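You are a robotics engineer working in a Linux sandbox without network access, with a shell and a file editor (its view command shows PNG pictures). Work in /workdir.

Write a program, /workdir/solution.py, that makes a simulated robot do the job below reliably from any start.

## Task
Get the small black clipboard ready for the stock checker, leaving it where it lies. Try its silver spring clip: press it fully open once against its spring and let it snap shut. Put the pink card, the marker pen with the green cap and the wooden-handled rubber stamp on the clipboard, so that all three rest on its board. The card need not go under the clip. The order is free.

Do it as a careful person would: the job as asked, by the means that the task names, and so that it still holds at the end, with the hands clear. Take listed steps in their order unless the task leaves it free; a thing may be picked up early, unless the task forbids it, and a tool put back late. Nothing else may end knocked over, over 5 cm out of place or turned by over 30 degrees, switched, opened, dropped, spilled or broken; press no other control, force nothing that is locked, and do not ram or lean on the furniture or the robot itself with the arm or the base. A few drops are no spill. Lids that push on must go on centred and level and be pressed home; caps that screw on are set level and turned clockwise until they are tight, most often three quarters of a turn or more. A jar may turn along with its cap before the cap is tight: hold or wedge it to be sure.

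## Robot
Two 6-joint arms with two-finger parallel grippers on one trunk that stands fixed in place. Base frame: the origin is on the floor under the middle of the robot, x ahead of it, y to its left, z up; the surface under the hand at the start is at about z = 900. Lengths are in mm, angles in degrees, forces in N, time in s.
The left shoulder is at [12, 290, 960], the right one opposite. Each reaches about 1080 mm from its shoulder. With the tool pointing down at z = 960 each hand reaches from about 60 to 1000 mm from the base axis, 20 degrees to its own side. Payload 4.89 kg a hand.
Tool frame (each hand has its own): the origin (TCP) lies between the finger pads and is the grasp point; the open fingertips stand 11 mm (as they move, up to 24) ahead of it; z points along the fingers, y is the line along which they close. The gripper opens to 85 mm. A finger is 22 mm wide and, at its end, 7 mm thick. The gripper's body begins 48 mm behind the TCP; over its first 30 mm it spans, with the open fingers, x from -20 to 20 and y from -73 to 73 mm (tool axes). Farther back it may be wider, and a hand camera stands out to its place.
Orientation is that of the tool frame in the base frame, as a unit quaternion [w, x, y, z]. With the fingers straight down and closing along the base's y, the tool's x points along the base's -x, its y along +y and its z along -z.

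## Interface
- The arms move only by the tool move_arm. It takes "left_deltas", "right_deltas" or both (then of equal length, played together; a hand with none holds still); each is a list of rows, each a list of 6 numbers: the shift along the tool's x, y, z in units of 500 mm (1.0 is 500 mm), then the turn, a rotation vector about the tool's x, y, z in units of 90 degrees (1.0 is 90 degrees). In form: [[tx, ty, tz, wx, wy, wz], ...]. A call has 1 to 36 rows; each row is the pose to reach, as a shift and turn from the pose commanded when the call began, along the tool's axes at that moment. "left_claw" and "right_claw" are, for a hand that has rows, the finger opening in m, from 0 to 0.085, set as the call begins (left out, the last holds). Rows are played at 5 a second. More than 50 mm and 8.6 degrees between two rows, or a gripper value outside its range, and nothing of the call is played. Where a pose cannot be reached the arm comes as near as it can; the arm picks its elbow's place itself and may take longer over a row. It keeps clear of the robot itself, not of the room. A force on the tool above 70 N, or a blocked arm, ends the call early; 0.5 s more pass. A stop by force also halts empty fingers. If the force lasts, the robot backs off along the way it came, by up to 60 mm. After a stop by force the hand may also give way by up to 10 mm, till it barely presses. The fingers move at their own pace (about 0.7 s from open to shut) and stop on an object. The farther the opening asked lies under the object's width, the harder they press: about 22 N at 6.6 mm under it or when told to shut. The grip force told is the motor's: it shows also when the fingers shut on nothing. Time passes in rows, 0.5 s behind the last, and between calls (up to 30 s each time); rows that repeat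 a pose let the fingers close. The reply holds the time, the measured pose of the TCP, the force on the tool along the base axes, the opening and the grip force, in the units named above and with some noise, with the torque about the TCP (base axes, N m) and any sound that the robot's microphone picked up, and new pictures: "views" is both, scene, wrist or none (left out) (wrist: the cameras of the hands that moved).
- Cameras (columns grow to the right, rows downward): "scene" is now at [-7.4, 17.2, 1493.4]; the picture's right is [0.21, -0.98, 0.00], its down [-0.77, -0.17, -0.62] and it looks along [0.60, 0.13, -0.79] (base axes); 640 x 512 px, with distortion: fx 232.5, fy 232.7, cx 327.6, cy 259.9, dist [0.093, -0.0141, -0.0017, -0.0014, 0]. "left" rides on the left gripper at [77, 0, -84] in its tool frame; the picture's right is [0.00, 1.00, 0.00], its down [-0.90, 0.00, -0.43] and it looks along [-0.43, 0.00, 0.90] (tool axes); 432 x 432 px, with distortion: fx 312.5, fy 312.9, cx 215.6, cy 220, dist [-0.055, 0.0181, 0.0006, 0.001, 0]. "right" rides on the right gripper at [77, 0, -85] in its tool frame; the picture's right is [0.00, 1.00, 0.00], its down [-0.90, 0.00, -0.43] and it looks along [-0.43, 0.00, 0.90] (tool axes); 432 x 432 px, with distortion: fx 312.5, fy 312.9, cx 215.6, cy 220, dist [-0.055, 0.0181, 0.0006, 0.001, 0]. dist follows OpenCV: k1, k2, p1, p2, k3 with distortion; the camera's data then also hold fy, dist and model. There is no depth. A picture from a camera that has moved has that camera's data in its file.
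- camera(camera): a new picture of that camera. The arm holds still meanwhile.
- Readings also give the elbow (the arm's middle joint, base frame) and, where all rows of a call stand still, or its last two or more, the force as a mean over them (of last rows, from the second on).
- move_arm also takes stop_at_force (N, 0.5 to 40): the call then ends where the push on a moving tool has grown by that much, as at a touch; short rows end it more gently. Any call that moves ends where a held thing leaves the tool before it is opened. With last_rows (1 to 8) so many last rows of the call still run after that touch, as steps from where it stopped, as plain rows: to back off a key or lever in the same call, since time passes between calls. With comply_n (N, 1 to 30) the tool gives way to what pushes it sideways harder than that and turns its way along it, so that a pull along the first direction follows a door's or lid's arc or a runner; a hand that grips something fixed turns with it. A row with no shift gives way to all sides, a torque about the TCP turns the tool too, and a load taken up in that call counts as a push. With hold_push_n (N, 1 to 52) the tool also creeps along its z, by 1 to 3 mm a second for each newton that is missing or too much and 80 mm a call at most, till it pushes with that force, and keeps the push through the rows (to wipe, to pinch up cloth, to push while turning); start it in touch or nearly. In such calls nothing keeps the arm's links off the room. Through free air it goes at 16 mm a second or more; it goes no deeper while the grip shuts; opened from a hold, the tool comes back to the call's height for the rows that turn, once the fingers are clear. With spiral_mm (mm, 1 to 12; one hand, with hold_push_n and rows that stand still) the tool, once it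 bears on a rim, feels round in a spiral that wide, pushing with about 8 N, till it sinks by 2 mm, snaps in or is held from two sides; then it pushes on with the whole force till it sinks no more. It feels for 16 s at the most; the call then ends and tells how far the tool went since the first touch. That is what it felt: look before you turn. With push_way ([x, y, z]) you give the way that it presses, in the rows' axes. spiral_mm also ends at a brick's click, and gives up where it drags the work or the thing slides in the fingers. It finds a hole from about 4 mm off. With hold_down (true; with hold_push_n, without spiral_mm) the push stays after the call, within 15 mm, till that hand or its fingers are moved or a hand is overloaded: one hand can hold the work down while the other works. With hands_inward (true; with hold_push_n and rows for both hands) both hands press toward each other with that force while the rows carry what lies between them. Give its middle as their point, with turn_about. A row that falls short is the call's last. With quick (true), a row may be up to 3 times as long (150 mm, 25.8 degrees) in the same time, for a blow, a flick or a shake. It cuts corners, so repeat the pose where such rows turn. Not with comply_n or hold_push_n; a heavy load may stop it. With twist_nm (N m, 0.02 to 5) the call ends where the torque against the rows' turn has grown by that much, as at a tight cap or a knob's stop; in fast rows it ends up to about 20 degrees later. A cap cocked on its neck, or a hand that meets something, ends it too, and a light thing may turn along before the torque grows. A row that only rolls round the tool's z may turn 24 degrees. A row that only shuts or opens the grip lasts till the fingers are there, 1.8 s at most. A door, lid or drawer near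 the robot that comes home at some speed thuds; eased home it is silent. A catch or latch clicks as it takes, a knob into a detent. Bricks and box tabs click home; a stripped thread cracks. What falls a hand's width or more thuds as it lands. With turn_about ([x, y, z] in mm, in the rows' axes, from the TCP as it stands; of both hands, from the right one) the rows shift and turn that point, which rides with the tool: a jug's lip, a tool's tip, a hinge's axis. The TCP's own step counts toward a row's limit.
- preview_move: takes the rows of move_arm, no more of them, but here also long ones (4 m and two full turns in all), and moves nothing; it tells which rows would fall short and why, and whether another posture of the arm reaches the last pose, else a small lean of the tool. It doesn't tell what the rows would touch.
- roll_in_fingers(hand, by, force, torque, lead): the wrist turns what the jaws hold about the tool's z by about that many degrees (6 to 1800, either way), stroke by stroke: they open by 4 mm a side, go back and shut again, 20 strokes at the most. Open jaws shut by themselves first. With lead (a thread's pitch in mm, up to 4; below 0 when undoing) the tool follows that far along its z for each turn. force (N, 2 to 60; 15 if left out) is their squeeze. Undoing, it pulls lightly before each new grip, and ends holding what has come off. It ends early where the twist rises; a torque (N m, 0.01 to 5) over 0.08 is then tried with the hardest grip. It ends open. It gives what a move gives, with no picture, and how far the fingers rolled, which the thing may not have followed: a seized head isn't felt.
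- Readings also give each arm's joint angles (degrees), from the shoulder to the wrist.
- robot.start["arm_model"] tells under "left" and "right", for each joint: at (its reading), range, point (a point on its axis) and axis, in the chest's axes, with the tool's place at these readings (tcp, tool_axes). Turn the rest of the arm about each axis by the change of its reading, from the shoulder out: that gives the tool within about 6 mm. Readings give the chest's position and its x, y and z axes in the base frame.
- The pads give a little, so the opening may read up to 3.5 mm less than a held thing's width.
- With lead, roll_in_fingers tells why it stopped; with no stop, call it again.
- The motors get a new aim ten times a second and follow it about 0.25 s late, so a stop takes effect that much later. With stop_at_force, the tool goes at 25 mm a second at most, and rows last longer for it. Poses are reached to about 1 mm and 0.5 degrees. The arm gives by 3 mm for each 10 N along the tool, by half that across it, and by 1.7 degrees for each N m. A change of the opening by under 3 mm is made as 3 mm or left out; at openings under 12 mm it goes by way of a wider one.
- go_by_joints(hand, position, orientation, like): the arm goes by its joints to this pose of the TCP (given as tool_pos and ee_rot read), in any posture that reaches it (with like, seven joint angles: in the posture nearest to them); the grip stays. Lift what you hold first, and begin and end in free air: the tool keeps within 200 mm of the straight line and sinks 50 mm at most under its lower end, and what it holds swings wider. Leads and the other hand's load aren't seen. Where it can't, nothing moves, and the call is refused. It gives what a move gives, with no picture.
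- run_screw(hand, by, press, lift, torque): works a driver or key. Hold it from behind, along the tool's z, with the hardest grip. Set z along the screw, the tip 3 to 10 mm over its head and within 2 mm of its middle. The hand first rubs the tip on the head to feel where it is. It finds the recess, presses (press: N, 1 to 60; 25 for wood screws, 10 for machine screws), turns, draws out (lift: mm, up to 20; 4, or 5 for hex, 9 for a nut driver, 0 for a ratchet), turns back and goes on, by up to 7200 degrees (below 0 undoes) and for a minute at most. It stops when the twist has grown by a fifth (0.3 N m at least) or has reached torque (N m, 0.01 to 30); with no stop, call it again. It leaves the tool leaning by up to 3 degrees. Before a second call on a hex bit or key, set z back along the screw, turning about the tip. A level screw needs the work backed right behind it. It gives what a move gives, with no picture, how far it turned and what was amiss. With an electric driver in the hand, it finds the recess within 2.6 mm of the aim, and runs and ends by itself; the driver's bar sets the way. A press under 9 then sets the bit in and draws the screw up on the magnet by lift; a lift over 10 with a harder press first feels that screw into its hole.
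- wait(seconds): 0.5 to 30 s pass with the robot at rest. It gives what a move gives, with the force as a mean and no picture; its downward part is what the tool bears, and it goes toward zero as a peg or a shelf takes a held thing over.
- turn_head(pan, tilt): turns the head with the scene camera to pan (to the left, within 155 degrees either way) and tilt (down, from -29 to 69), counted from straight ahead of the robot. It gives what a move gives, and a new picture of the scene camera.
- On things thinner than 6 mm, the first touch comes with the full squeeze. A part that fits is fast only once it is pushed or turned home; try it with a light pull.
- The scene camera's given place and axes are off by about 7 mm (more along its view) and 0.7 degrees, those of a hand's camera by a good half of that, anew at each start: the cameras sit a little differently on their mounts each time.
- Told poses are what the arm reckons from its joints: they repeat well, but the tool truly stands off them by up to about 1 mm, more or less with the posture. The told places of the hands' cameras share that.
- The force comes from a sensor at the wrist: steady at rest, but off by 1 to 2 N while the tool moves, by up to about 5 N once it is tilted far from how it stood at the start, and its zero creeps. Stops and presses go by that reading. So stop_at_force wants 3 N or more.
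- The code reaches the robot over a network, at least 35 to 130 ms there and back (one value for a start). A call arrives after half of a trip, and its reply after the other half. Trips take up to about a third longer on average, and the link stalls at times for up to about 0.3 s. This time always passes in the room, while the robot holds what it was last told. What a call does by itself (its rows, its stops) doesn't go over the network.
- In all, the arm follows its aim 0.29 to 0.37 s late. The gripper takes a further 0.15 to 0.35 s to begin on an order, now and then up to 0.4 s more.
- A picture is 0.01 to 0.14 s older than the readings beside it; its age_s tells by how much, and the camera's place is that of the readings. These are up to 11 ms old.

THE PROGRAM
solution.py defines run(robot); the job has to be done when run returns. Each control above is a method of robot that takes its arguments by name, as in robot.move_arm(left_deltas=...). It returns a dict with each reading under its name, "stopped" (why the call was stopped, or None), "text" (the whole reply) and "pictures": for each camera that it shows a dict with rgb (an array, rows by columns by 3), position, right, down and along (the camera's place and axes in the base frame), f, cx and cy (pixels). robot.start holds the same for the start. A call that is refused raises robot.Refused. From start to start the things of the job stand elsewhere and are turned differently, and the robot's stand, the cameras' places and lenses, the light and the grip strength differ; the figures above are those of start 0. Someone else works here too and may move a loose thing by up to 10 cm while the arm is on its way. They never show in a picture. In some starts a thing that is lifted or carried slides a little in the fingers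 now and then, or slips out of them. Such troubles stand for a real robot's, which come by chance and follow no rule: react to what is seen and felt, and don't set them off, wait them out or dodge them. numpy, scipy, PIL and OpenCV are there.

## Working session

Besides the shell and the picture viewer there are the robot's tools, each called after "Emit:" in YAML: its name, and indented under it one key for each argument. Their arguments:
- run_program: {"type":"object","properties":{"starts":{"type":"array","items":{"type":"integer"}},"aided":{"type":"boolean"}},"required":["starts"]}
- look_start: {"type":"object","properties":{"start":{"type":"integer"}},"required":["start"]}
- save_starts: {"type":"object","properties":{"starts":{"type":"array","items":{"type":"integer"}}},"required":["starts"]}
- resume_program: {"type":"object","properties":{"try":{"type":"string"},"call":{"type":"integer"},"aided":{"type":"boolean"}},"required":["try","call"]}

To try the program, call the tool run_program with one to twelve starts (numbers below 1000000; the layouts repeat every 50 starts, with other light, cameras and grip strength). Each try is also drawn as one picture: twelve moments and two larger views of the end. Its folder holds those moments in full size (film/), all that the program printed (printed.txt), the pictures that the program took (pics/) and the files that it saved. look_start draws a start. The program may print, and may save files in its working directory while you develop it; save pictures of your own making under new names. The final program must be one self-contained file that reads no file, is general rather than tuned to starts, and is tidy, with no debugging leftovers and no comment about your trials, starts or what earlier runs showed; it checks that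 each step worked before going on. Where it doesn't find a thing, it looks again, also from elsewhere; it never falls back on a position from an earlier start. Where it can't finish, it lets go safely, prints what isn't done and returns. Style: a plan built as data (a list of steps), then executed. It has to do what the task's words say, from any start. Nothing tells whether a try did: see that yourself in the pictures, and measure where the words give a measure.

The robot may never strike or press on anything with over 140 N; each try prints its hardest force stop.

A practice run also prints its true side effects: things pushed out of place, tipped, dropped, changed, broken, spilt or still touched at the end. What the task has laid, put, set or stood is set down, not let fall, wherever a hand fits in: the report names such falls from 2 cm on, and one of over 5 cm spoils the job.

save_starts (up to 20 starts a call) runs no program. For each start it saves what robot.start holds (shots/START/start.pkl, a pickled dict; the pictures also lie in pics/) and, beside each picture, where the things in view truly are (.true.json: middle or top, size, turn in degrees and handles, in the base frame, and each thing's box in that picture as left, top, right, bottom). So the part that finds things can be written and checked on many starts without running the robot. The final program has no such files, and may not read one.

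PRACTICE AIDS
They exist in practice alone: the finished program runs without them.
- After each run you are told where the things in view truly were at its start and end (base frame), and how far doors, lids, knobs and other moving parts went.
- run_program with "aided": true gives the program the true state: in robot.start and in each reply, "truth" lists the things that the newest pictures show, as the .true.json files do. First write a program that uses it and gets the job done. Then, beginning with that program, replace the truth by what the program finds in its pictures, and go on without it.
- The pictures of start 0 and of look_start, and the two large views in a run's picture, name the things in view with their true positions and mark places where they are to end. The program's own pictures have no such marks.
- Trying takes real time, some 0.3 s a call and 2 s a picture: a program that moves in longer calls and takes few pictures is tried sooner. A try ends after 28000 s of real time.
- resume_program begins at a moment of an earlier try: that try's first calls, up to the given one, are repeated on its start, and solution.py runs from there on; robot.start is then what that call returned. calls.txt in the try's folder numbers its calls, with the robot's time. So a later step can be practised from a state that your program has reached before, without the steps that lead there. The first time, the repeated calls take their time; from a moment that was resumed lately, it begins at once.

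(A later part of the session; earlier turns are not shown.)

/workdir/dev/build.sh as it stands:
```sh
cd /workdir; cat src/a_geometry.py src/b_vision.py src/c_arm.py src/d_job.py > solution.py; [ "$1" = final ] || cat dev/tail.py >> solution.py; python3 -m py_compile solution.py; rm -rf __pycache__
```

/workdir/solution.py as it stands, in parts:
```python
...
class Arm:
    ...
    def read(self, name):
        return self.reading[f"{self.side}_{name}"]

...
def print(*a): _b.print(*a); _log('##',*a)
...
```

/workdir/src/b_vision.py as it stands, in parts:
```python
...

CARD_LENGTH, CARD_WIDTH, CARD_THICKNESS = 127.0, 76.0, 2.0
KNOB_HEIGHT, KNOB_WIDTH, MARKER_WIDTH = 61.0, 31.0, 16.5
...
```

View /workdir/view/a.png

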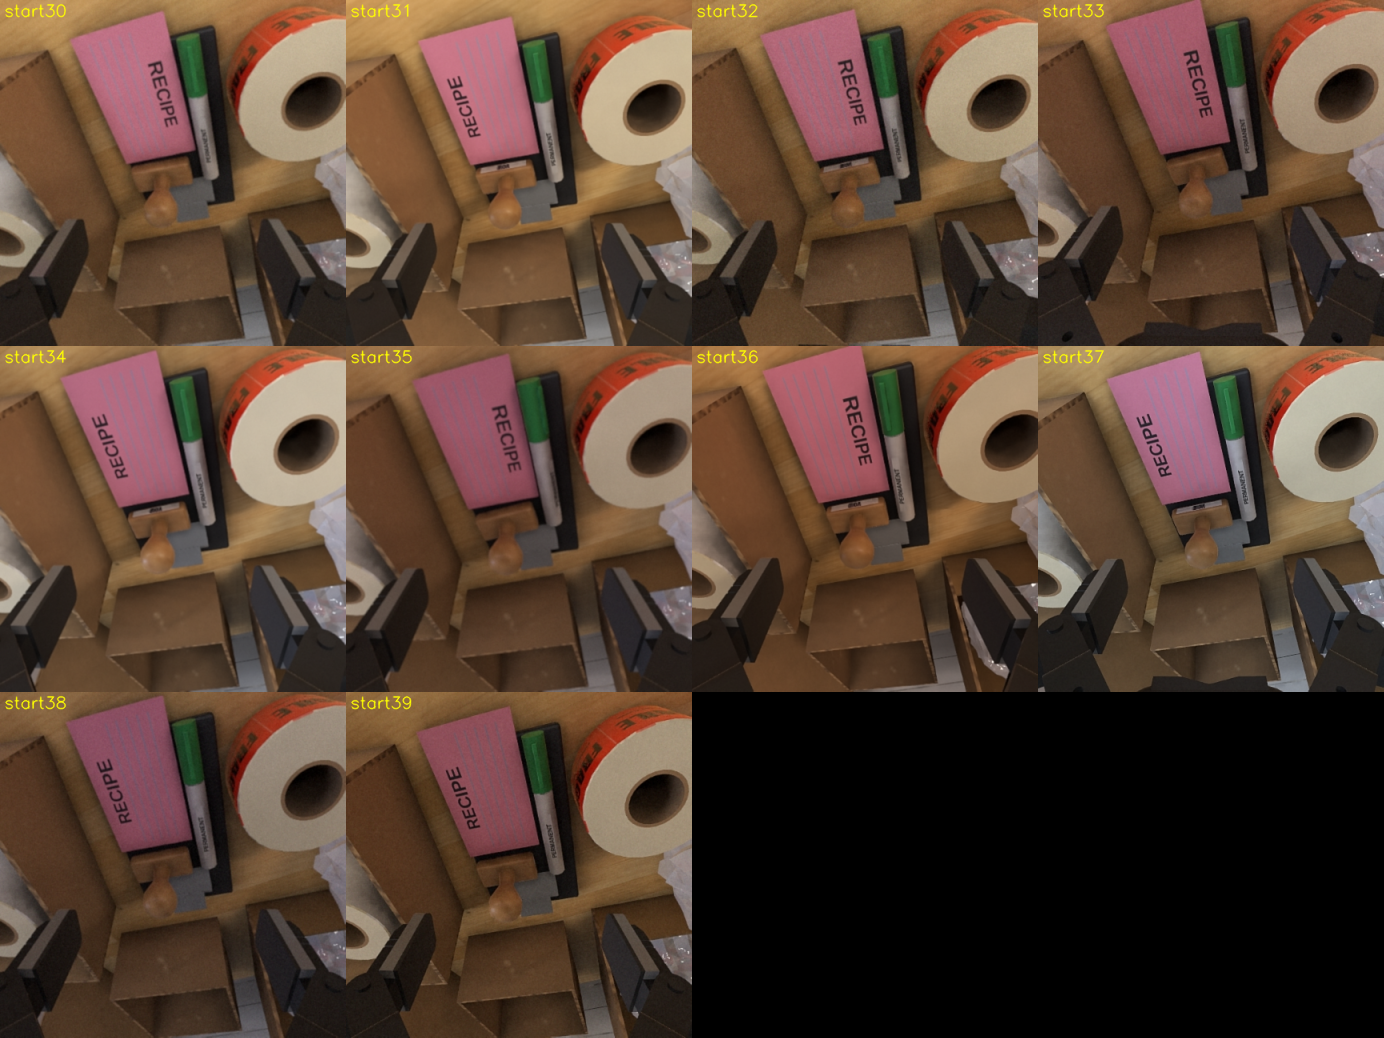

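Emit:
run_program:
  starts: [100,151,202,253,304,356,408,460,512,565,617,671]

```text
start 100: the program ran to its end; ended at 417 s after 212 calls; force stops 0; side effects: none; picture: runs/041_start100/film.png
truly, at the start (base frame, mm): small clipboard clip middle [859.0, -241.0, 920.0], turned to -0.0 degrees (shut 0.0, open 25.0); index card middle [556.0, -154.0, 901.0], turned 157.0 degrees; small clipboard middle [785.0, -225.0, 909.0], turned -102.0 degrees; marker pen middle [630.0, 277.0, 908.0], turned 0.0 degrees; rubber stamp middle [728.0, 375.0, 939.0], turned 73.0 degrees; white label roll middle [743.0, -369.0, 958.0], turned -90.0 degrees; white label roll middle [707.0, -453.0, 958.0], turned -90.0 degrees; low open carton middle [730.0, -412.0, 952.0], turned -107.0 degrees; sachet middle [564.0, 136.0, 908.0]; label roll middle [765.0, -105.0, 929.0], turned -70.0 degrees; sachet middle [594.0, 26.0, 908.0]; marker cap middle [630.0, 222.0, 910.0], turned 0.0 degrees; label roll middle [688.0, 60.0, 937.0], turned -80.0 degrees; handwritten note middle [555.0, -615.0, 900.0], its own corners [[519.0, -541.0, 901.0], [492.0, -668.0, 900.0], [590.0, -689.0, 900.0], [617.0, -562.0, 900.0]], 100% lying open; label roll middle [778.0, 5.0, 929.0], turned -20.0 degrees
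truly, at the end (base frame, mm): small clipboard clip middle [856.0, -240.0, 920.0], turned to -0.0 degrees (shut 0.0, open 25.0); index card middle [724.0, -230.0, 913.0], turned 168.0 degrees; small clipboard middle [783.0, -225.0, 909.0], turned -102.0 degrees; marker pen middle [769.0, -188.0, 920.0], turned -102.0 degrees; rubber stamp middle [806.0, -252.0, 951.0], turned 78.0 degrees; handwritten note middle [555.0, -615.0, 900.0], its own corners [[519.0, -541.0, 901.0], [492.0, -668.0, 900.0], [590.0, -689.0, 900.0], [617.0, -562.0, 900.0]], 100% lying open; white label roll middle [707.0, -453.0, 958.0], turned -90.0 degrees; marker cap middle [502.0, 750.0, 910.0], turned -90.0 degrees; marker pen middle [557.0, 750.0, 908.0], turned -90.0 degrees; low open carton middle [730.0, -412.0, 952.0], turned -107.0 degrees; white label roll middle [743.0, -369.0, 958.0], turned -90.0 degrees
truly, parts that move: small clipboard clip turns from 0 (shut) to 25 (open) degrees: -0 at the start, -0 to 25 on the way, -0 at the end; tape gun pressure roller turns from 0 (shut) to 360 (open) degrees: -0 at the start, -0 to -0 on the way, -0 at the end
The clipboard is ready.

start 151: the program ran to its end; ended at 426 s after 211 calls; force stops 0; side effects: none; picture: runs/041_start151/film.png
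truly, at the start (base frame, mm): small clipboard clip middle [909.0, -241.0, 920.0], turned to -0.0 degrees (shut 0.0, open 25.0); index card middle [615.0, -147.0, 901.0], turned -64.0 degrees; small clipboard middle [835.0, -225.0, 909.0], turned -102.0 degrees; marker pen middle [680.0, 277.0, 908.0], turned 0.0 degrees; rubber stamp middle [715.0, 445.0, 939.0], turned 138.0 degrees; sachet middle [614.0, 136.0, 908.0]; marker cap middle [680.0, 222.0, 910.0], turned 0.0 degrees; sachet middle [644.0, 26.0, 908.0]; label roll middle [738.0, 60.0, 937.0], turned -80.0 degrees; white label roll middle [793.0, -369.0, 958.0], turned -90.0 degrees; white label roll middle [757.0, -453.0, 958.0], turned -90.0 degrees; low open carton middle [780.0, -412.0, 952.0], turned -107.0 degrees; label roll middle [815.0, -105.0, 929.0], turned -70.0 degrees; label roll middle [828.0, 5.0, 929.0], turned -20.0 degrees; handwritten note middle [605.0, -615.0, 900.0], its own corners [[569.0, -541.0, 901.0], [542.0, -668.0, 900.0], [640.0, -689.0, 900.0], [667.0, -562.0, 900.0]], 100% lying open
truly, at the end (base frame, mm): small clipboard clip middle [908.0, -240.0, 920.0], turned to -0.0 degrees (shut 0.0, open 25.0); index card middle [775.0, -231.0, 913.0], turned -13.0 degrees; small clipboard middle [834.0, -225.0, 909.0], turned -102.0 degrees; marker pen middle [820.0, -187.0, 920.0], turned -102.0 degrees; rubber stamp middle [854.0, -249.0, 951.0], turned 82.0 degrees; handwritten note middle [605.0, -615.0, 900.0], its own corners [[569.0, -541.0, 901.0], [542.0, -668.0, 900.0], [640.0, -689.0, 900.0], [667.0, -562.0, 900.0]], 100% lying open; marker cap middle [552.0, 750.0, 910.0], turned -90.0 degrees; white label roll middle [757.0, -453.0, 958.0], turned -90.0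 degrees; marker pen middle [607.0, 750.0, 908.0], turned -90.0 degrees; low open carton middle [780.0, -412.0, 952.0], turned -107.0 degrees
truly, parts that move: small clipboard clip turns from 0 (shut) to 25 (open) degrees: -0 at the start, -0 to 25 on the way, -0 at the end; tape gun pressure roller turns from 0 (shut) to 360 (open) degrees: -0 at the start, -0 to -0 on the way, -0 at the end; tape gun tape roll turns from 0 (shut) to 360 (open) degrees: 0.1 at the start, 0.1 to 0.1 on the way, 0.1 at the end
The clipboard is ready.

start 202: the program ran to its end; ended at 423 s after 212 calls; force stops 0; side effects: none; picture: runs/041_start202/film.png
truly, at the start (base frame, mm): small clipboard clip middle [859.0, -241.0, 920.0], turned to -0.0 degrees (shut 0.0, open 25.0); index card middle [492.0, -200.0, 901.0], turned 178.0 degrees; small clipboard middle [785.0, -225.0, 909.0], turned -102.0 degrees; marker pen middle [630.0, 277.0, 908.0], turned 0.0 degrees; rubber stamp middle [695.0, 278.0, 939.0], turned 171.0 degrees; sachet middle [564.0, 136.0, 908.0]; marker cap middle [630.0, 222.0, 910.0], turned 0.0 degrees; label roll middle [688.0, 60.0, 937.0], turned -80.0 degrees; sachet middle [594.0, 26.0, 908.0]; white label roll middle [743.0, -369.0, 958.0], turned -90.0 degrees; white label roll middle [707.0, -453.0, 958.0], turned -90.0 degrees; low open carton middle [730.0, -412.0, 952.0], turned -107.0 degrees; label roll middle [778.0, 5.0, 929.0], turned -20.0 degrees; label roll middle [765.0, -105.0, 929.0], turned -70.0 degrees; wad of clear bags middle [890.0, 3.0, 963.0]
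truly, at the end (base frame, mm): small clipboard clip middle [857.0, -241.0, 920.0], turned to -0.0 degrees (shut 0.0, open 25.0); index card middle [726.0, -232.0, 913.0], turned 168.0 degrees; small clipboard middle [784.0, -225.0, 909.0], turned -102.0 degrees; marker pen middle [769.0, -189.0, 920.0], turned -101.0 degrees; rubber stamp middle [809.0, -248.0, 951.0], turned 79.0 degrees; handwritten note middle [555.0, -615.0, 900.0], its own corners [[519.0, -541.0, 901.0], [492.0, -668.0, 900.0], [590.0, -689.0, 900.0], [617.0, -562.0, 900.0]], 100% lying open; white label roll middle [707.0, -453.0, 958.0], turned -90.0 degrees; marker cap middle [502.0, 750.0, 910.0], turned -90.0 degrees; marker pen middle [557.0, 750.0, 908.0], turned -90.0 degrees; low open carton middle [730.0, -412.0, 952.0], turned -107.0 degrees; white label roll middle [743.0, -369.0, 958.0], turned -90.0 degrees
truly, parts that move: small clipboard clip turns from 0 (shut) to 25 (open) degrees: -0 at the start, -0 to 25 on the way, -0 at the end; tape gun pressure roller turns from 0 (shut) to 360 (open) degrees: -0 at the start, -0 to -0 on the way, -0 at the end
The clipboard is ready.

start 253: the program ran to its end; ended at 432 s after 210 calls; force stops 0; side effects: none; picture: runs/041_start253/film.png
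truly, at the start (base frame, mm): small clipboard clip middle [909.0, -241.0, 920.0], turned to -0.0 degrees (shut 0.0, open 25.0); index card middle [605.0, -189.0, 901.0], turned -128.0 degrees; small clipboard middle [835.0, -225.0, 909.0], turned -102.0 degrees; marker pen middle [680.0, 277.0, 908.0], turned 0.0 degrees; rubber stamp middle [832.0, 186.0, 939.0], turned 21.0 degrees; white label roll middle [757.0, -453.0, 958.0], turned -90.0 degrees; white label roll middle [793.0, -369.0, 958.0], turned -90.0 degrees; low open carton middle [780.0, -412.0, 952.0], turned -107.0 degrees; sachet middle [614.0, 136.0, 908.0]; marker cap middle [680.0, 222.0, 910.0], turned 0.0 degrees; sachet middle [644.0, 26.0, 908.0]; label roll middle [738.0, 60.0, 937.0], turned -80.0 degrees; handwritten note middle [605.0, -615.0, 900.0], its own corners [[569.0, -541.0, 901.0], [542.0, -668.0, 900.0], [640.0, -689.0, 900.0], [667.0, -562.0, 900.0]], 100% lying open; label roll middle [815.0, -105.0, 929.0], turned -70.0 degrees; label roll middle [828.0, 5.0, 929.0], turned -20.0 degrees
truly, at the end (base frame, mm): small clipboard clip middle [906.0, -241.0, 920.0], turned to -0.0 degrees (shut 0.0, open 25.0); index card middle [773.0, -232.0, 913.0], turned 168.0 degrees; small clipboard middle [833.0, -225.0, 909.0], turned -102.0 degrees; marker pen middle [817.0, -192.0, 920.0], turned -102.0 degrees; rubber stamp middle [855.0, -248.0, 951.0], turned -102.0 degrees; handwritten note middle [605.0, -615.0, 900.0], its own corners [[569.0, -541.0, 901.0], [542.0, -668.0, 900.0], [640.0, -689.0, 900.0], [667.0, -562.0, 900.0]], 100% lying open; marker cap middle [552.0, 750.0, 910.0], turned -90.0 degrees; white label roll middle [757.0, -453.0, 958.0], turned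 -90.0 degrees; marker pen middle [607.0, 750.0, 908.0], turned -90.0 degrees; low open carton middle [780.0, -412.0, 952.0], turned -107.0 degrees
truly, parts that move: small clipboard clip turns from 0 (shut) to 25 (open) degrees: -0 at the start, -0 to 25 on the way, -0 at the end; tape gun pressure roller turns from 0 (shut) to 360 (open) degrees: -0 at the start, -0 to -0 on the way, -0 at the end
put the marker on the board: it slipped out of the fingers
The clipboard is ready.

start 304: the program ran to its end; ended at 448 s after 226 calls; force stops 0; side effects: none; picture: runs/041_start304/film.png
truly, at the start (base frame, mm): small clipboard clip middle [859.0, -241.0, 920.0], turned to -0.0 degrees (shut 0.0, open 25.0); index card middle [506.0, -235.0, 901.0], turned -76.0 degrees; small clipboard middle [785.0, -225.0, 909.0], turned -102.0 degrees; marker pen middle [630.0, 277.0, 908.0], turned 0.0 degrees; rubber stamp middle [802.0, 394.0, 939.0], turned -100.0 degrees; sachet middle [564.0, 136.0, 908.0]; marker cap middle [630.0, 222.0, 910.0], turned 0.0 degrees; label roll middle [688.0, 60.0, 937.0], turned -80.0 degrees; sachet middle [594.0, 26.0, 908.0]; white label roll middle [743.0, -369.0, 958.0], turned -90.0 degrees; label roll middle [765.0, -105.0, 929.0], turned -70.0 degrees; low open carton middle [730.0, -412.0, 952.0], turned -107.0 degrees; white label roll middle [707.0, -453.0, 958.0], turned -90.0 degrees; label roll middle [778.0, 5.0, 929.0], turned -20.0 degrees; wad of clear bags middle [890.0, 3.0, 963.0]
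truly, at the end (base frame, mm): small clipboard clip middle [858.0, -241.0, 920.0], turned to -0.0 degrees (shut 0.0, open 25.0); index card middle [724.0, -232.0, 913.0], turned -12.0 degrees; small clipboard middle [784.0, -225.0, 909.0], turned -102.0 degrees; marker pen middle [769.0, -190.0, 920.0], turned -102.0 degrees; rubber stamp middle [807.0, -251.0, 951.0], turned -104.0 degrees; handwritten note middle [555.0, -615.0, 900.0], its own corners [[519.0, -541.0, 901.0], [492.0, -668.0, 900.0], [590.0, -689.0, 900.0], [617.0, -562.0, 900.0]], 100% lying open; white label roll middle [707.0, -453.0, 958.0], turned -90.0 degrees; marker cap middle [502.0, 750.0, 910.0], turned -90.0 degrees; marker pen middle [557.0, 750.0, 908.0], turned -90.0 degrees; low open carton middle [730.0, -412.0, 952.0], turned -107.0 degrees; white label roll middle [743.0, -369.0, 958.0], turned -90.0 degrees
truly, parts that move: small clipboard clip turns from 0 (shut) to 25 (open) degrees: -0 at the start, -0 to 25 on the way, -0 at the end; tape gun pressure roller turns from 0 (shut) to 360 (open) degrees: -0 at the start, -0 to -0 on the way, -0 at the end
The clipboard is ready.

start 356: the program ran to its end; ended at 421 s after 211 calls; force stops 0; side effects: none; picture: runs/041_start356/film.png
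truly, at the start (base frame, mm): small clipboard clip middle [859.0, -191.0, 920.0], turned to -0.0 degrees (shut 0.0, open 25.0); index card middle [516.0, -329.0, 901.0], turned -179.0 degrees; small clipboard middle [785.0, -175.0, 909.0], turned -102.0 degrees; marker pen middle [630.0, 327.0, 908.0], turned 0.0 degrees; rubber stamp middle [956.0, 371.0, 939.0], turned 127.0 degrees; white label roll middle [707.0, -403.0, 958.0], turned -90.0 degrees; white label roll middle [743.0, -319.0, 958.0], turned -90.0 degrees; low open carton middle [730.0, -362.0, 952.0], turned -107.0 degrees; sachet middle [564.0, 186.0, 908.0]; marker cap middle [630.0, 272.0, 910.0], turned 0.0 degrees; label roll middle [688.0, 110.0, 937.0], turned -80.0 degrees; sachet middle [594.0, 76.0, 908.0]; handwritten note middle [555.0, -565.0, 900.0], its own corners [[520.0, -491.0, 901.0], [492.0, -618.0, 900.0], [590.0, -639.0, 900.0], [617.0, -512.0, 900.0]], 100% lying open; label roll middle [765.0, -55.0, 929.0], turned -70.0 degrees; label roll middle [778.0, 55.0, 929.0], turned -20.0 degrees
truly, at the end (base frame, mm): small clipboard clip middle [857.0, -191.0, 920.0], turned to -0.0 degrees (shut 0.0, open 25.0); index card middle [724.0, -181.0, 913.0], turned 168.0 degrees; small clipboard middle [783.0, -175.0, 909.0], turned -102.0 degrees; marker pen middle [771.0, -138.0, 920.0], turned -102.0 degrees; rubber stamp middle [807.0, -200.0, 951.0], turned 77.0 degrees; handwritten note middle [555.0, -565.0, 900.0], its own corners [[520.0, -491.0, 901.0], [492.0, -618.0, 900.0], [590.0, -639.0, 900.0], [617.0, -512.0, 900.0]], 100% lying open; white label roll middle [707.0, -403.0, 958.0], turned -90.0 degrees; marker cap middle [502.0, 800.0, 910.0], turned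 -90.0 degrees; low open carton middle [730.0, -362.0, 952.0], turned -107.0 degrees; sachet middle [564.0, 186.0, 908.0]; white label roll middle [743.0, -319.0, 958.0], turned -90.0 degrees; marker pen middle [557.0, 800.0, 908.0], turned -90.0 degrees
truly, parts that move: small clipboard clip turns from 0 (shut) to 25 (open) degrees: -0 at the start, -0 to 25 on the way, -0 at the end; tape gun pressure roller turns from 0 (shut) to 360 (open) degrees: -0 at the start, -0 to -0 on the way, -0 at the end
The clipboard is ready.

start 408: the program ran to its end; ended at 458 s after 225 calls; force stops 0; side effects: none; picture: runs/041_start408/film.png
truly, at the start (base frame, mm): small clipboard clip middle [909.0, -241.0, 920.0], turned to -0.0 degrees (shut 0.0, open 25.0); index card middle [585.0, -140.0, 901.0], turned -167.0 degrees; small clipboard middle [835.0, -225.0, 909.0], turned -102.0 degrees; marker pen middle [680.0, 277.0, 908.0], turned 0.0 degrees; rubber stamp middle [766.0, 323.0, 939.0], turned 82.0 degrees; sachet middle [614.0, 136.0, 908.0]; marker cap middle [680.0, 222.0, 910.0], turned 0.0 degrees; label roll middle [738.0, 60.0, 937.0], turned -80.0 degrees; sachet middle [644.0, 26.0, 908.0]; white label roll middle [793.0, -369.0, 958.0], turned -90.0 degrees; label roll middle [828.0, 5.0, 929.0], turned -20.0 degrees; white label roll middle [757.0, -453.0, 958.0], turned -90.0 degrees; low open carton middle [780.0, -412.0, 952.0], turned -107.0 degrees; label roll middle [815.0, -105.0, 929.0], turned -70.0 degrees
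truly, at the end (base frame, mm): small clipboard clip middle [908.0, -241.0, 920.0], turned to -0.0 degrees (shut 0.0, open 25.0); index card middle [776.0, -232.0, 913.0], turned 168.0 degrees; small clipboard middle [834.0, -225.0, 909.0], turned -102.0 degrees; marker pen middle [820.0, -188.0, 920.0], turned -102.0 degrees; rubber stamp middle [858.0, -251.0, 951.0], turned 78.0 degrees; handwritten note middle [605.0, -615.0, 900.0], its own corners [[569.0, -541.0, 901.0], [542.0, -668.0, 900.0], [640.0, -689.0, 900.0], [667.0, -562.0, 900.0]], 100% lying open; marker cap middle [552.0, 750.0, 910.0], turned -90.0 degrees; white label roll middle [757.0, -453.0, 958.0], turned -90.0 degrees; marker pen middle [607.0, 750.0, 908.0], turned -90.0 degrees; low open carton middle [780.0, -412.0, 952.0], turned -107.0 degrees
truly, parts that move: small clipboard clip turns from 0 (shut) to 25 (open) degrees: -0 at the start, -0 to 25 on the way, -0 at the end; tape gun pressure roller turns from 0 (shut) to 360 (open) degrees: -0 at the start, -0 to -0 on the way, -0 at the end
The clipboard is ready.

start 460: the program ran to its end; ended at 538 s after 264 calls; force stops 0; side effects: none; picture: runs/041_start460/film.png
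truly, at the start (base frame, mm): small clipboard clip middle [809.0, -241.0, 920.0], turned to -0.0 degrees (shut 0.0, open 25.0); index card middle [455.0, -348.0, 901.0], turned 73.0 degrees; small clipboard middle [735.0, -225.0, 909.0], turned -102.0 degrees; marker pen middle [580.0, 277.0, 908.0], turned 0.0 degrees; rubber stamp middle [776.0, 435.0, 939.0], turned 104.0 degrees; white label roll middle [693.0, -369.0, 958.0], turned -90.0 degrees; low open carton middle [680.0, -412.0, 952.0], turned -107.0 degrees; white label roll middle [657.0, -453.0, 958.0], turned -90.0 degrees; label roll middle [715.0, -105.0, 929.0], turned -70.0 degrees; marker cap middle [580.0, 222.0, 910.0], turned 0.0 degrees; sachet middle [514.0, 136.0, 908.0]; label roll middle [638.0, 60.0, 937.0], turned -80.0 degrees; sachet middle [544.0, 26.0, 908.0]; label roll middle [728.0, 5.0, 929.0], turned -20.0 degrees; wad of clear bags middle [840.0, 3.0, 963.0]; small open carton middle [965.0, -315.0, 950.0], turned -99.0 degrees
truly, at the end (base frame, mm): small clipboard clip middle [807.0, -241.0, 920.0], turned to -0.0 degrees (shut 0.0, open 25.0); index card middle [674.0, -231.0, 913.0], turned -12.0 degrees; small clipboard middle [734.0, -225.0, 909.0], turned -102.0 degrees; marker pen middle [719.0, -189.0, 920.0], turned -102.0 degrees; rubber stamp middle [756.0, -249.0, 951.0], turned 78.0 degrees; handwritten note middle [505.0, -615.0, 900.0], its own corners [[469.0, -541.0, 901.0], [442.0, -668.0, 900.0], [540.0, -689.0, 900.0], [567.0, -562.0, 900.0]], 100% lying open; white label roll middle [657.0, -453.0, 958.0], turned -90.0 degrees; low open carton middle [680.0, -412.0, 952.0], turned -107.0 degrees; marker cap middle [452.0, 750.0, 910.0], turned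 -90.0 degrees; white label roll middle [693.0, -369.0, 958.0], turned -90.0 degrees; marker pen middle [507.0, 750.0, 908.0], turned -90.0 degrees; sachet middle [514.0, 136.0, 908.0]
truly, parts that move: small clipboard clip turns from 0 (shut) to 25 (open) degrees: -0 at the start, -0 to 25 on the way, -0 at the end; tape gun pressure roller turns from 0 (shut) to 360 (open) degrees: -0 at the start, -0 to -0 on the way, -0 at the end; tape gun tape roll turns from 0 (shut) to 360 (open) degrees: 0.1 at the start, 0.1 to 0.1 on the way, 0.1 at the end
put the stamp on the board: it slipped out of the fingers
The clipboard is ready.

start 512: the program ran to its end; ended at 436 s after 213 calls; force stops 0; side effects: none; picture: runs/041_start512/film.png
truly, at the start (base frame, mm): small clipboard clip middle [809.0, -191.0, 920.0], turned to -0.0 degrees (shut 0.0, open 25.0); index card middle [501.0, -141.0, 901.0], turned -83.0 degrees; small clipboard middle [735.0, -175.0, 909.0], turned -102.0 degrees; marker pen middle [580.0, 327.0, 908.0], turned 0.0 degrees; rubber stamp middle [793.0, 333.0, 939.0], turned 165.0 degrees; sachet middle [514.0, 186.0, 908.0]; marker cap middle [580.0, 272.0, 910.0], turned 0.0 degrees; label roll middle [638.0, 110.0, 937.0], turned -80.0 degrees; sachet middle [544.0, 76.0, 908.0]; white label roll middle [693.0, -319.0, 958.0], turned -90.0 degrees; label roll middle [728.0, 55.0, 929.0], turned -20.0 degrees; white label roll middle [657.0, -403.0, 958.0], turned -90.0 degrees; low open carton middle [680.0, -362.0, 952.0], turned -107.0 degrees; label roll middle [715.0, -55.0, 929.0], turned -70.0 degrees; wad of clear bags middle [840.0, 53.0, 963.0]
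truly, at the end (base frame, mm): small clipboard clip middle [807.0, -191.0, 920.0], turned to -0.0 degrees (shut 0.0, open 25.0); index card middle [674.0, -182.0, 913.0], turned -13.0 degrees; small clipboard middle [733.0, -175.0, 909.0], turned -102.0 degrees; marker pen middle [719.0, -138.0, 920.0], turned -102.0 degrees; rubber stamp middle [756.0, -197.0, 951.0], turned 78.0 degrees; handwritten note middle [505.0, -565.0, 900.0], its own corners [[470.0, -491.0, 901.0], [442.0, -618.0, 900.0], [540.0, -639.0, 900.0], [567.0, -512.0, 900.0]], 100% lying open; white label roll middle [657.0, -403.0, 958.0], turned -90.0 degrees; low open carton middle [680.0, -362.0, 952.0], turned -107.0 degrees; white label roll middle [693.0, -319.0, 958.0], turned -90.0 degrees; sachet middle [514.0, 186.0, 908.0]; marker pen middle [507.0, 800.0, 908.0], turned -90.0 degrees
truly, parts that move: small clipboard clip turns from 0 (shut) to 25 (open) degrees: -0 at the start, -0 to 25 on the way, -0 at the end; tape gun pressure roller turns from 0 (shut) to 360 (open) degrees: -0 at the start, -0 to -0 on the way, -0 at the end
The clipboard is ready.

start 565: the program ran to its end; ended at 485 s after 230 calls; force stops 0; side effects: none; picture: runs/041_start565/film.png
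truly, at the start (base frame, mm): small clipboard clip middle [909.0, -241.0, 920.0], turned to -0.0 degrees (shut 0.0, open 25.0); index card middle [581.0, -262.0, 901.0], turned -104.0 degrees; small clipboard middle [835.0, -225.0, 909.0], turned -102.0 degrees; marker pen middle [680.0, 277.0, 908.0], turned 0.0 degrees; rubber stamp middle [770.0, 321.0, 939.0], turned -107.0 degrees; sachet middle [614.0, 136.0, 908.0]; sachet middle [644.0, 26.0, 908.0]; white label roll middle [793.0, -369.0, 958.0], turned -90.0 degrees; marker cap middle [680.0, 222.0, 910.0], turned 0.0 degrees; white label roll middle [757.0, -453.0, 958.0], turned -90.0 degrees; low open carton middle [780.0, -412.0, 952.0], turned -107.0 degrees; label roll middle [738.0, 60.0, 937.0], turned -80.0 degrees; label roll middle [815.0, -105.0, 929.0], turned -70.0 degrees
truly, at the end (base frame, mm): small clipboard clip middle [907.0, -241.0, 920.0], turned to -0.0 degrees (shut 0.0, open 25.0); index card middle [775.0, -230.0, 913.0], turned 168.0 degrees; small clipboard middle [833.0, -225.0, 909.0], turned -102.0 degrees; marker pen middle [819.0, -188.0, 920.0], turned -103.0 degrees; rubber stamp middle [857.0, -250.0, 951.0], turned -106.0 degrees; handwritten note middle [605.0, -615.0, 900.0], its own corners [[569.0, -541.0, 901.0], [542.0, -668.0, 900.0], [640.0, -689.0, 900.0], [667.0, -562.0, 900.0]], 100% lying open; marker cap middle [552.0, 750.0, 910.0], turned -90.0 degrees; white label roll middle [757.0, -453.0, 958.0], turned -90.0 degrees; marker pen middle [607.0, 750.0, 908.0], turned -90.0 degrees; low open carton middle [780.0, -412.0, 952.0], turned -107.0 degrees
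truly, parts that move: small clipboard clip turns from 0 (shut) to 25 (open) degrees: -0 at the start, -0 to 25 on the way, -0 at the end; tape gun pressure roller turns from 0 (shut) to 360 (open) degrees: -0 at the start, -0 to -0 on the way, -0 at the end
put the marker on the board: it slipped out of the fingers
The clipboard is ready.

start 617: the program ran to its end; ended at 438 s after 223 calls; force stops 0; side effects: none; picture: runs/041_start617/film.png
truly, at the start (base frame, mm): small clipboard clip middle [809.0, -241.0, 920.0], turned to -0.0 degrees (shut 0.0, open 25.0); index card middle [470.0, -145.0, 901.0], turned -58.0 degrees; small clipboard middle [735.0, -225.0, 909.0], turned -102.0 degrees; marker pen middle [580.0, 277.0, 908.0], turned 0.0 degrees; rubber stamp middle [672.0, 217.0, 939.0], turned 124.0 degrees; white label roll middle [693.0, -369.0, 958.0], turned -90.0 degrees; marker cap middle [580.0, 222.0, 910.0], turned 0.0 degrees; white label roll middle [657.0, -453.0, 958.0], turned -90.0 degrees; sachet middle [514.0, 136.0, 908.0]; low open carton middle [680.0, -412.0, 952.0], turned -107.0 degrees; label roll middle [638.0, 60.0, 937.0], turned -80.0 degrees; sachet middle [544.0, 26.0, 908.0]; label roll middle [715.0, -105.0, 929.0], turned -70.0 degrees; label roll middle [728.0, 5.0, 929.0], turned -20.0 degrees; handwritten note middle [505.0, -615.0, 900.0], its own corners [[469.0, -541.0, 901.0], [442.0, -668.0, 900.0], [540.0, -689.0, 900.0], [567.0, -562.0, 900.0]], 100% lying open; wad of clear bags middle [840.0, 3.0, 963.0]
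truly, at the end (base frame, mm): small clipboard clip middle [809.0, -241.0, 920.0], turned to -0.0 degrees (shut 0.0, open 25.0); index card middle [677.0, -231.0, 913.0], turned -12.0 degrees; small clipboard middle [735.0, -225.0, 909.0], turned -102.0 degrees; marker pen middle [720.0, -188.0, 920.0], turned -102.0 degrees; rubber stamp middle [758.0, -250.0, 951.0], turned 77.0 degrees; handwritten note middle [505.0, -615.0, 900.0], its own corners [[469.0, -541.0, 901.0], [442.0, -668.0, 900.0], [540.0, -689.0, 900.0], [567.0, -562.0, 900.0]], 100% lying open; white label roll middle [657.0, -453.0, 958.0], turned -90.0 degrees; low open carton middle [680.0, -412.0, 952.0], turned -107.0 degrees; marker cap middle [452.0, 750.0, 910.0], turned -90.0 degrees; white label roll middle [693.0, -369.0, 958.0], turned -90.0 degrees; marker pen middle [507.0, 750.0, 908.0], turned -90.0 degrees; sachet middle [514.0, 136.0, 908.0]
truly, parts that move: small clipboard clip turns from 0 (shut) to 25 (open) degrees: -0 at the start, -0 to 25 on the way, -0 at the end; tape gun pressure roller turns from 0 (shut) to 360 (open) degrees: -0 at the start, -0 to -0 on the way, -0 at the end
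put the marker on the board: it slipped out of the fingers
The clipboard is ready.

start 671: the program ran to its end; ended at 424 s after 211 calls; force stops 0; side effects: none; picture: runs/041_start671/film.png
truly, at the start (base frame, mm): small clipboard clip middle [859.0, -241.0, 920.0], turned to -0.0 degrees (shut 0.0, open 25.0); index card middle [506.0, -364.0, 901.0], turned 137.0 degrees; small clipboard middle [785.0, -225.0, 909.0], turned -102.0 degrees; marker pen middle [630.0, 277.0, 908.0], turned 0.0 degrees; rubber stamp middle [813.0, 238.0, 939.0], turned 62.0 degrees; sachet middle [564.0, 136.0, 908.0]; white label roll middle [743.0, -369.0, 958.0], turned -90.0 degrees; white label roll middle [707.0, -453.0, 958.0], turned -90.0 degrees; label roll middle [688.0, 60.0, 937.0], turned -80.0 degrees; low open carton middle [730.0, -412.0, 952.0], turned -107.0 degrees; sachet middle [594.0, 26.0, 908.0]; marker cap middle [630.0, 222.0, 910.0], turned 0.0 degrees; label roll middle [778.0, 5.0, 929.0], turned -20.0 degrees; handwritten note middle [555.0, -615.0, 900.0], its own corners [[520.0, -541.0, 901.0], [493.0, -668.0, 900.0], [590.0, -689.0, 900.0], [617.0, -562.0, 900.0]], 100% lying open; label roll middle [765.0, -105.0, 929.0], turned -70.0 degrees; wad of clear bags middle [890.0, 3.0, 963.0]
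truly, at the end (base frame, mm): small clipboard clip middle [857.0, -240.0, 920.0], turned to -0.0 degrees (shut 0.0, open 25.0); index card middle [725.0, -231.0, 913.0], turned 168.0 degrees; small clipboard middle [784.0, -225.0, 909.0], turned -102.0 degrees; marker pen middle [769.0, -188.0, 920.0], turned -102.0 degrees; rubber stamp middle [807.0, -251.0, 951.0], turned 78.0 degrees; handwritten note middle [555.0, -615.0, 900.0], its own corners [[520.0, -541.0, 901.0], [493.0, -668.0, 900.0], [590.0, -689.0, 900.0], [617.0, -562.0, 900.0]], 100% lying open; white label roll middle [707.0, -453.0, 958.0], turned -90.0 degrees; marker cap middle [502.0, 750.0, 910.0], turned -90.0 degrees; marker pen middle [557.0, 750.0, 908.0], turned -90.0 degrees; low open carton middle [730.0, -412.0, 952.0], turned -107.0 degrees; white label roll middle [743.0, -369.0, 958.0], turned -90.0 degrees
truly, parts that move: small clipboard clip turns from 0 (shut) to 25 (open) degrees: -0 at the start, -0 to 25 on the way, -0 at the end; tape gun pressure roller turns from 0 (shut) to 360 (open) degrees: -0 at the start, -0 to -0 on the way, -0 at the end
The clipboard is ready.
```

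```bash
cd /workdir && ls runs | tail -3 && sh dev/build.sh final && wc -l solution.py && awk 'length>120' solution.py && grep -n -i -E "truth|debug|TEST|open\(|pickle|trial|start [0-9]|_log" solution.py; python3 - <<'E'
import ast,re,collections
src=open('/workdir/solution.py').read(); t=ast.parse(src)
names=[n.name for n in ast.walk(t) if isinstance(n,(ast.FunctionDef,ast.ClassDef))]
for n in t.body:
    if isinstance(n,ast.Assign):
        names+= [x.id for tg in n.targets for x in ast.walk(tg) if isinstance(x,ast.Name)]
    if isinstance(n,(ast.Import,ast.ImportFrom)): names+=[a.asname or a.name for a in n.names]
print('used once only:',[n for n in set(names) if len(re.findall(r'\b'+re.escape(n)+r'\b',src))<2])
E
grep -n "print(" solution.py; grep -n "#" solution.py | cut -c1-150
```

```text
041_start565
041_start617
041_start671
1208 solution.py
357:        self.look_limit = np.inf                # the greatest x at which the hand takes pictures
used once only: ['CARD_WIDTH']
1193:            print(f"{step.name}: {trouble}")
1208:    print("Not done: " + "; ".join(undone) if undone else "The clipboard is ready.")
15:BENCH = 900.0                   # height of the bench top
16:BOARD_TOP = BENCH + 12.0        # height of the clipboard's board
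28:# ---------------------------------------------------------------- geometry
96:# ---------------------------------------------------------------- the things
103:    period: int                 # the turn after which it looks the same
104:    blob: tuple                 # a point amid the first part's colour, and the radius of that patch
113:FALLEN_KNOB = np.array([23.0, 0.0, 17.5])       # the knob's middle when the stamp lies on its side
114:JAW_EDGE = 48.0                 # from the board's middle to the clip's jaw
128:RIVAL = {STAMP: FALLEN_STAMP, FALLEN_STAMP: STAMP}      # shapes that may be taken for each other
131:# ---------------------------------------------------------------- seeing
179:                "stamp": np.maximum(brown, 0.4 * white),                                # it has a white label
180:                "fallen": np.max([brown, rubber, 0.5 * white], axis=0),                 # its rubber face shows
181:                "board": np.maximum(dark, 0.5 * np.max([pink, green, grey, brown], axis=0))}    # it may be loaded
338:# ---------------------------------------------------------------- the arms
340:CAMERA_AT = np.array([77.0, 0.0, -84.5])        # a hand camera's place in tool axes
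341:SIGHT_LINE = turn(Y, -17) @ Z                   # its line of sight that passes well clear of the fingers
342:CLEAR_HEIGHT = BENCH + 165                      # the TCP travels no lower between tasks
343:JOINTS = [0, 1, 3, 4, 5, 6]                     # the readings that belong to real joints
344:WRIST_ON_TOP = [45, 0, 0, 130, 40, -135, -90]   # posture in which the right hand can lie level, low down
357:        self.look_limit = np.inf                # the greatest x at which the hand takes pictures
503:# ---------------------------------------------------------------- what is known of the bench
505:ALIKE = 0.5                     # the likeness from which a thing counts as seen
514:        self.edge = None        # a Spot on the bench's front edge, heading into the bench
515:        self.seen = {}          # thing -> Spot
516:        self.views = []         # the two pictures in which a thing was last measured
517:        self.attempt = 0        # how often the present step has been tried before
549:        elif thing in self.seen:                # once it is loaded, too little of its black shows to find it by
658:# ---------------------------------------------------------------- getting one's bearings
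720:# ---------------------------------------------------------------- the clip
749:# ---------------------------------------------------------------- the card
751:OVERHANG = 40.0                 # how far the card is drawn out over the bench's edge
752:CARD_SLOT = (-56.0, -18.0)      # the card's middle on the board
753:PINCH_Y, PINCH_YAW = -140.0, 4.0                # here the level right hand passes clear of the trunk
754:TURNOVER = np.array([400.0, -200.0, 1120.0])    # here it has room to change its posture
795:            slide_card(job, card, goal, 45, ahead=22)                   # by the part that stays on the bench
797:            slide_card(job, card, ready, 85, twist=-90 if askew > -15 else 90)      # with the best purchase
892:# ---------------------------------------------------------------- the marker and the stamp
894:LANE = 110.0                    # things are carried across the bench this far behind its edge
895:RELAY = {MARKER: 60.0, STAMP: -95.0}    # where they change hands: so far left of the board's open end
896:MARKER_END = 47.0               # over the board the marker is held this far from its middle
1162:# ---------------------------------------------------------------- the plan
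1170:    vital: bool = False         # no later step can do without it
```

```bash
cd /workdir && grep -h "None\|##" runs/041_*/log.txt | sed 's/^ *[0-9]* //' | sort | uniq -c | sort -rn | head; grep -h "heard" runs/04[01]_*/log.txt | cut -c1-120 | sed 's/^ *! *[0-9]* [0-9.]* //' | sort | uniq -c
```

```text
     12 ## The clipboard is ready.
      3 ## put the marker on the board: it slipped out of the fingers
      1 ## put the stamp on the board: it slipped out of the fingers
     22 ['heard: thud'] 
```

```bash
cd /workdir && grep -h -B2 "heard" runs/040_start3[01]/log.txt runs/041_start460/log.txt | cut -c1-100; python3 - <<'E'
p='src/b_vision.py'; s=open(p).read()
a='''CARD_LENGTH, CARD_WIDTH, CARD_THICKNESS = 127.0, 76.0, 2.0'''
assert s.count(a)==1
s=s.replace(a,'''CARD_LENGTH, CARD_THICKNESS = 127.0, 2.0''')
open(p,'w').write(s)
E
sh dev/build.sh final && python3 -B -c "
import runpy; m=runpy.run_path('solution.py'); print([s.name for s in m['PLAN']])" && tail -48 solution.py && md5sum solution.py
```

```text
     press 16 [ 831.4 -296.1  947.9] [2.3, 0.2, 17.9]
     press 3 [ 831.7 -296.4  946. ] [1.7, 0.5, 19.8]
   ! 53 81.8 ['heard: thud'] 
--
     press 16 [ 882.4 -246.7  947.8] [3.1, -0.5, 15.4]
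     press 3 [ 882.1 -246.5  946.5] [4.3, -1.8, 17.7]
   ! 53 84.9 ['heard: thud'] 
--
     press 16 [ 832.5 -247.8  949. ] [1.6, -1.8, 16.8]
     press 3 [ 832.3 -247.9  947.2] [2.9, -1.0, 18.8]
   ! 53 84.6 ['heard: thud'] 
["find the bench's edge", 'learn the left camera', 'learn the right camera', 'find the clipboard', 'try the clip', 'lay the card on the board', 'bring the stamp over', 'put the marker on the board', 'put the stamp on the board', 'check the board']

# ---------------------------------------------------------------- the plan

@dataclass(frozen=True)
class Step:
    name: str
    action: object
    arguments: tuple = ()
    tries: int = 6
    vital: bool = False         # no later step can do without it


PLAN = [
    Step("find the bench's edge", find_edge, tries=3, vital=True),
    Step("learn the left camera", learn_camera, ("left", MARKER), tries=3),
    Step("learn the right camera", learn_camera, ("right", CARD), tries=3),
    Step("find the clipboard", locate_board, tries=2, vital=True),
    Step("try the clip", try_clip, tries=3),
    Step("lay the card on the board", lay_card),
    Step("bring the stamp over", bring_over, (STAMP,)),
    Step("put the marker on the board", put_on_board, (MARKER,)),
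    Step("put the stamp on the board", put_on_board, (STAMP,)),
    Step("check the board", check_board, tries=3),
]


def perform(job, step):
    for job.attempt in range(step.tries):
        try:
            step.action(job, *step.arguments)
            return True
        except (Trouble, job.robot.Refused) as trouble:
            print(f"{step.name}: {trouble}")
            job.let_go()
    return False


def run(robot):
    job = Job(robot)
    for step in PLAN:
        if not perform(job, step) and step.vital:
            break
    for arm in (job.left, job.right):
        with suppress(Trouble, robot.Refused):
            arm.park()
    undone = [f"the {thing.name} is not on the board" for thing in job.missing]
    undone += [] if job.clip_tried else ["the clip has not been tried"]
    print("Not done: " + "; ".join(undone) if undone else "The clipboard is ready.")
5b667083ac0971fa9a149ba25f8cc94d  solution.py
```

```bash
cd /workdir && for d in 040_start30 040_start31 041_start460; do grep -A9 "try the clip" runs/$d/log.txt | cut -c1-110; sed -n 46,58p runs/$d/calls.txt | tr '\n' ';'; echo; done; grep -l -i "heard" runs/00*/printed.txt runs/01*/printed.txt 2>/dev/null | head; grep -h -i -B3 -A3 "heard" runs/00*/printed.txt | cut -c1-170 | head -60
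```

```text
43 63.7 try the clip
   47 measure clipboard (733.7,-276.2,900.0,-12.0) [0.99, 0.99] 
     press 16 [ 831.4 -296.1  947.9] [2.3, 0.2, 17.9]
     press 3 [ 831.7 -296.4  946. ] [1.7, 0.5, 19.8]
   ! 53 81.8 ['heard: thud'] 
     press 3 [ 831.7 -296.3  945.5] [0.9, 0.5, 24.0]
     press 3 [ 831.7 -296.3  945.5] [0.0, 0.2, 29.4]
55 84.3 lay the card on the board
   60 measure clipboard (732.4,-276.2,900.0,-12.0) [0.99, 0.99] 
   64 measure card (476.1,-385.9,900.0,78.0) [0.98, 0.97] 
46 68.9 s move_arm;47 68.9 s camera;48 70.7 s move_arm;49 75.4 s move_arm;50 78.0 s move_arm;51 79.3 s move_arm;52 80.5 s move_arm;53 81.8 s move_arm;54 83.0 s move_arm;55 84.3 s move_arm;56 85.4 s move_arm;57 87.5 s move_arm;58 87.5 s camera;
43 66.3 try the clip
   47 measure clipboard (783.9,-225.3,900.0,-12.2) [0.99, 0.99] 
     press 16 [ 882.4 -246.7  947.8] [3.1, -0.5, 15.4]
     press 3 [ 882.1 -246.5  946.5] [4.3, -1.8, 17.7]
   ! 53 84.9 ['heard: thud'] 
     press 3 [ 882.  -246.5  945.4] [3.6, -2.2, 21.7]
     press 3 [ 882.  -246.5  945.3] [0.2, -0.2, 26.5]
55 87.6 lay the card on the board
   60 measure clipboard (782.6,-224.7,900.0,-12.2) [0.99, 0.99] 
   64 measure card (509.6,-261.9,900.0,44.5) [0.98, 0.97] 
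46 71.7 s move_arm;47 71.8 s camera;48 73.6 s move_arm;49 78.4 s move_arm;50 80.9 s move_arm;51 82.2 s move_arm;52 83.5 s move_arm;53 84.9 s move_arm;54 86.2 s move_arm;55 87.6 s move_arm;56 88.8 s move_arm;57 90.9 s move_arm;58 91.0 s camera;
43 65.8 try the clip
   47 measure clipboard (734.3,-226.8,900.0,-12.2) [0.98, 0.98] 
     press 16 [ 832.5 -247.8  949. ] [1.6, -1.8, 16.8]
     press 3 [ 832.3 -247.9  947.2] [2.9, -1.0, 18.8]
   ! 53 84.6 ['heard: thud'] 
     press 3 [ 832.2 -247.8  946.7] [2.2, -1.0, 23.6]
     press 3 [ 832.3 -247.8  946.6] [-1.4, -1.4, 28.5]
55 87.4 lay the card on the board
   60 measure clipboard (733.1,-226.8,900.0,-12.2) [0.98, 0.98] 
   64 measure card (454.3,-349.8,900.0,72.8) [0.99, 0.97] 
46 71.3 s move_arm;47 71.4 s camera;48 73.2 s move_arm;49 78.1 s move_arm;50 80.5 s move_arm;51 81.9 s move_arm;52 83.2 s move_arm;53 84.6 s move_arm;54 86.0 s move_arm;55 87.4 s move_arm;56 88.5 s move_arm;57 90.7 s move_arm;58 90.8 s camera;
runs/005_start0/printed.txt
4 [ 883.9 -245.9  949. ] F [2.4, -0.5, 12.2] gap 0.0 11.9  [858.0, -241.0, 921.0] 14.1
5 [ 883.9 -245.8  948.1] F [1.8, 1.4, 14.4] gap 0.0 12.2  [858.0, -241.0, 921.0] 16.9
6 [ 884.1 -246.   946.9] F [1.2, 1.5, 15.8] gap 0.0 12.4  [858.0, -241.0, 921.0] 20.8
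7 [ 883.8 -246.1  945.6] F [0.8, -1.2, 16.5] gap 0.0 12.3  [858.0, -240.0, 921.0] 25.0 heard: thud
8 [ 883.8 -246.1  945.5] F [-0.2, 0.7, 19.9] gap 0.0 12.1  [858.0, -240.0, 921.0] 25.0
9 [ 883.8 -246.1  945.4] F [-0.7, 0.5, 23.4] gap 0.0 11.7  [858.0, -240.0, 921.0] 25.0
10 [ 883.8 -246.1  945.4] F [-0.9, 0.3, 26.8] gap 0.0 11.9  [858.0, -240.0, 921.0] 25.0
```

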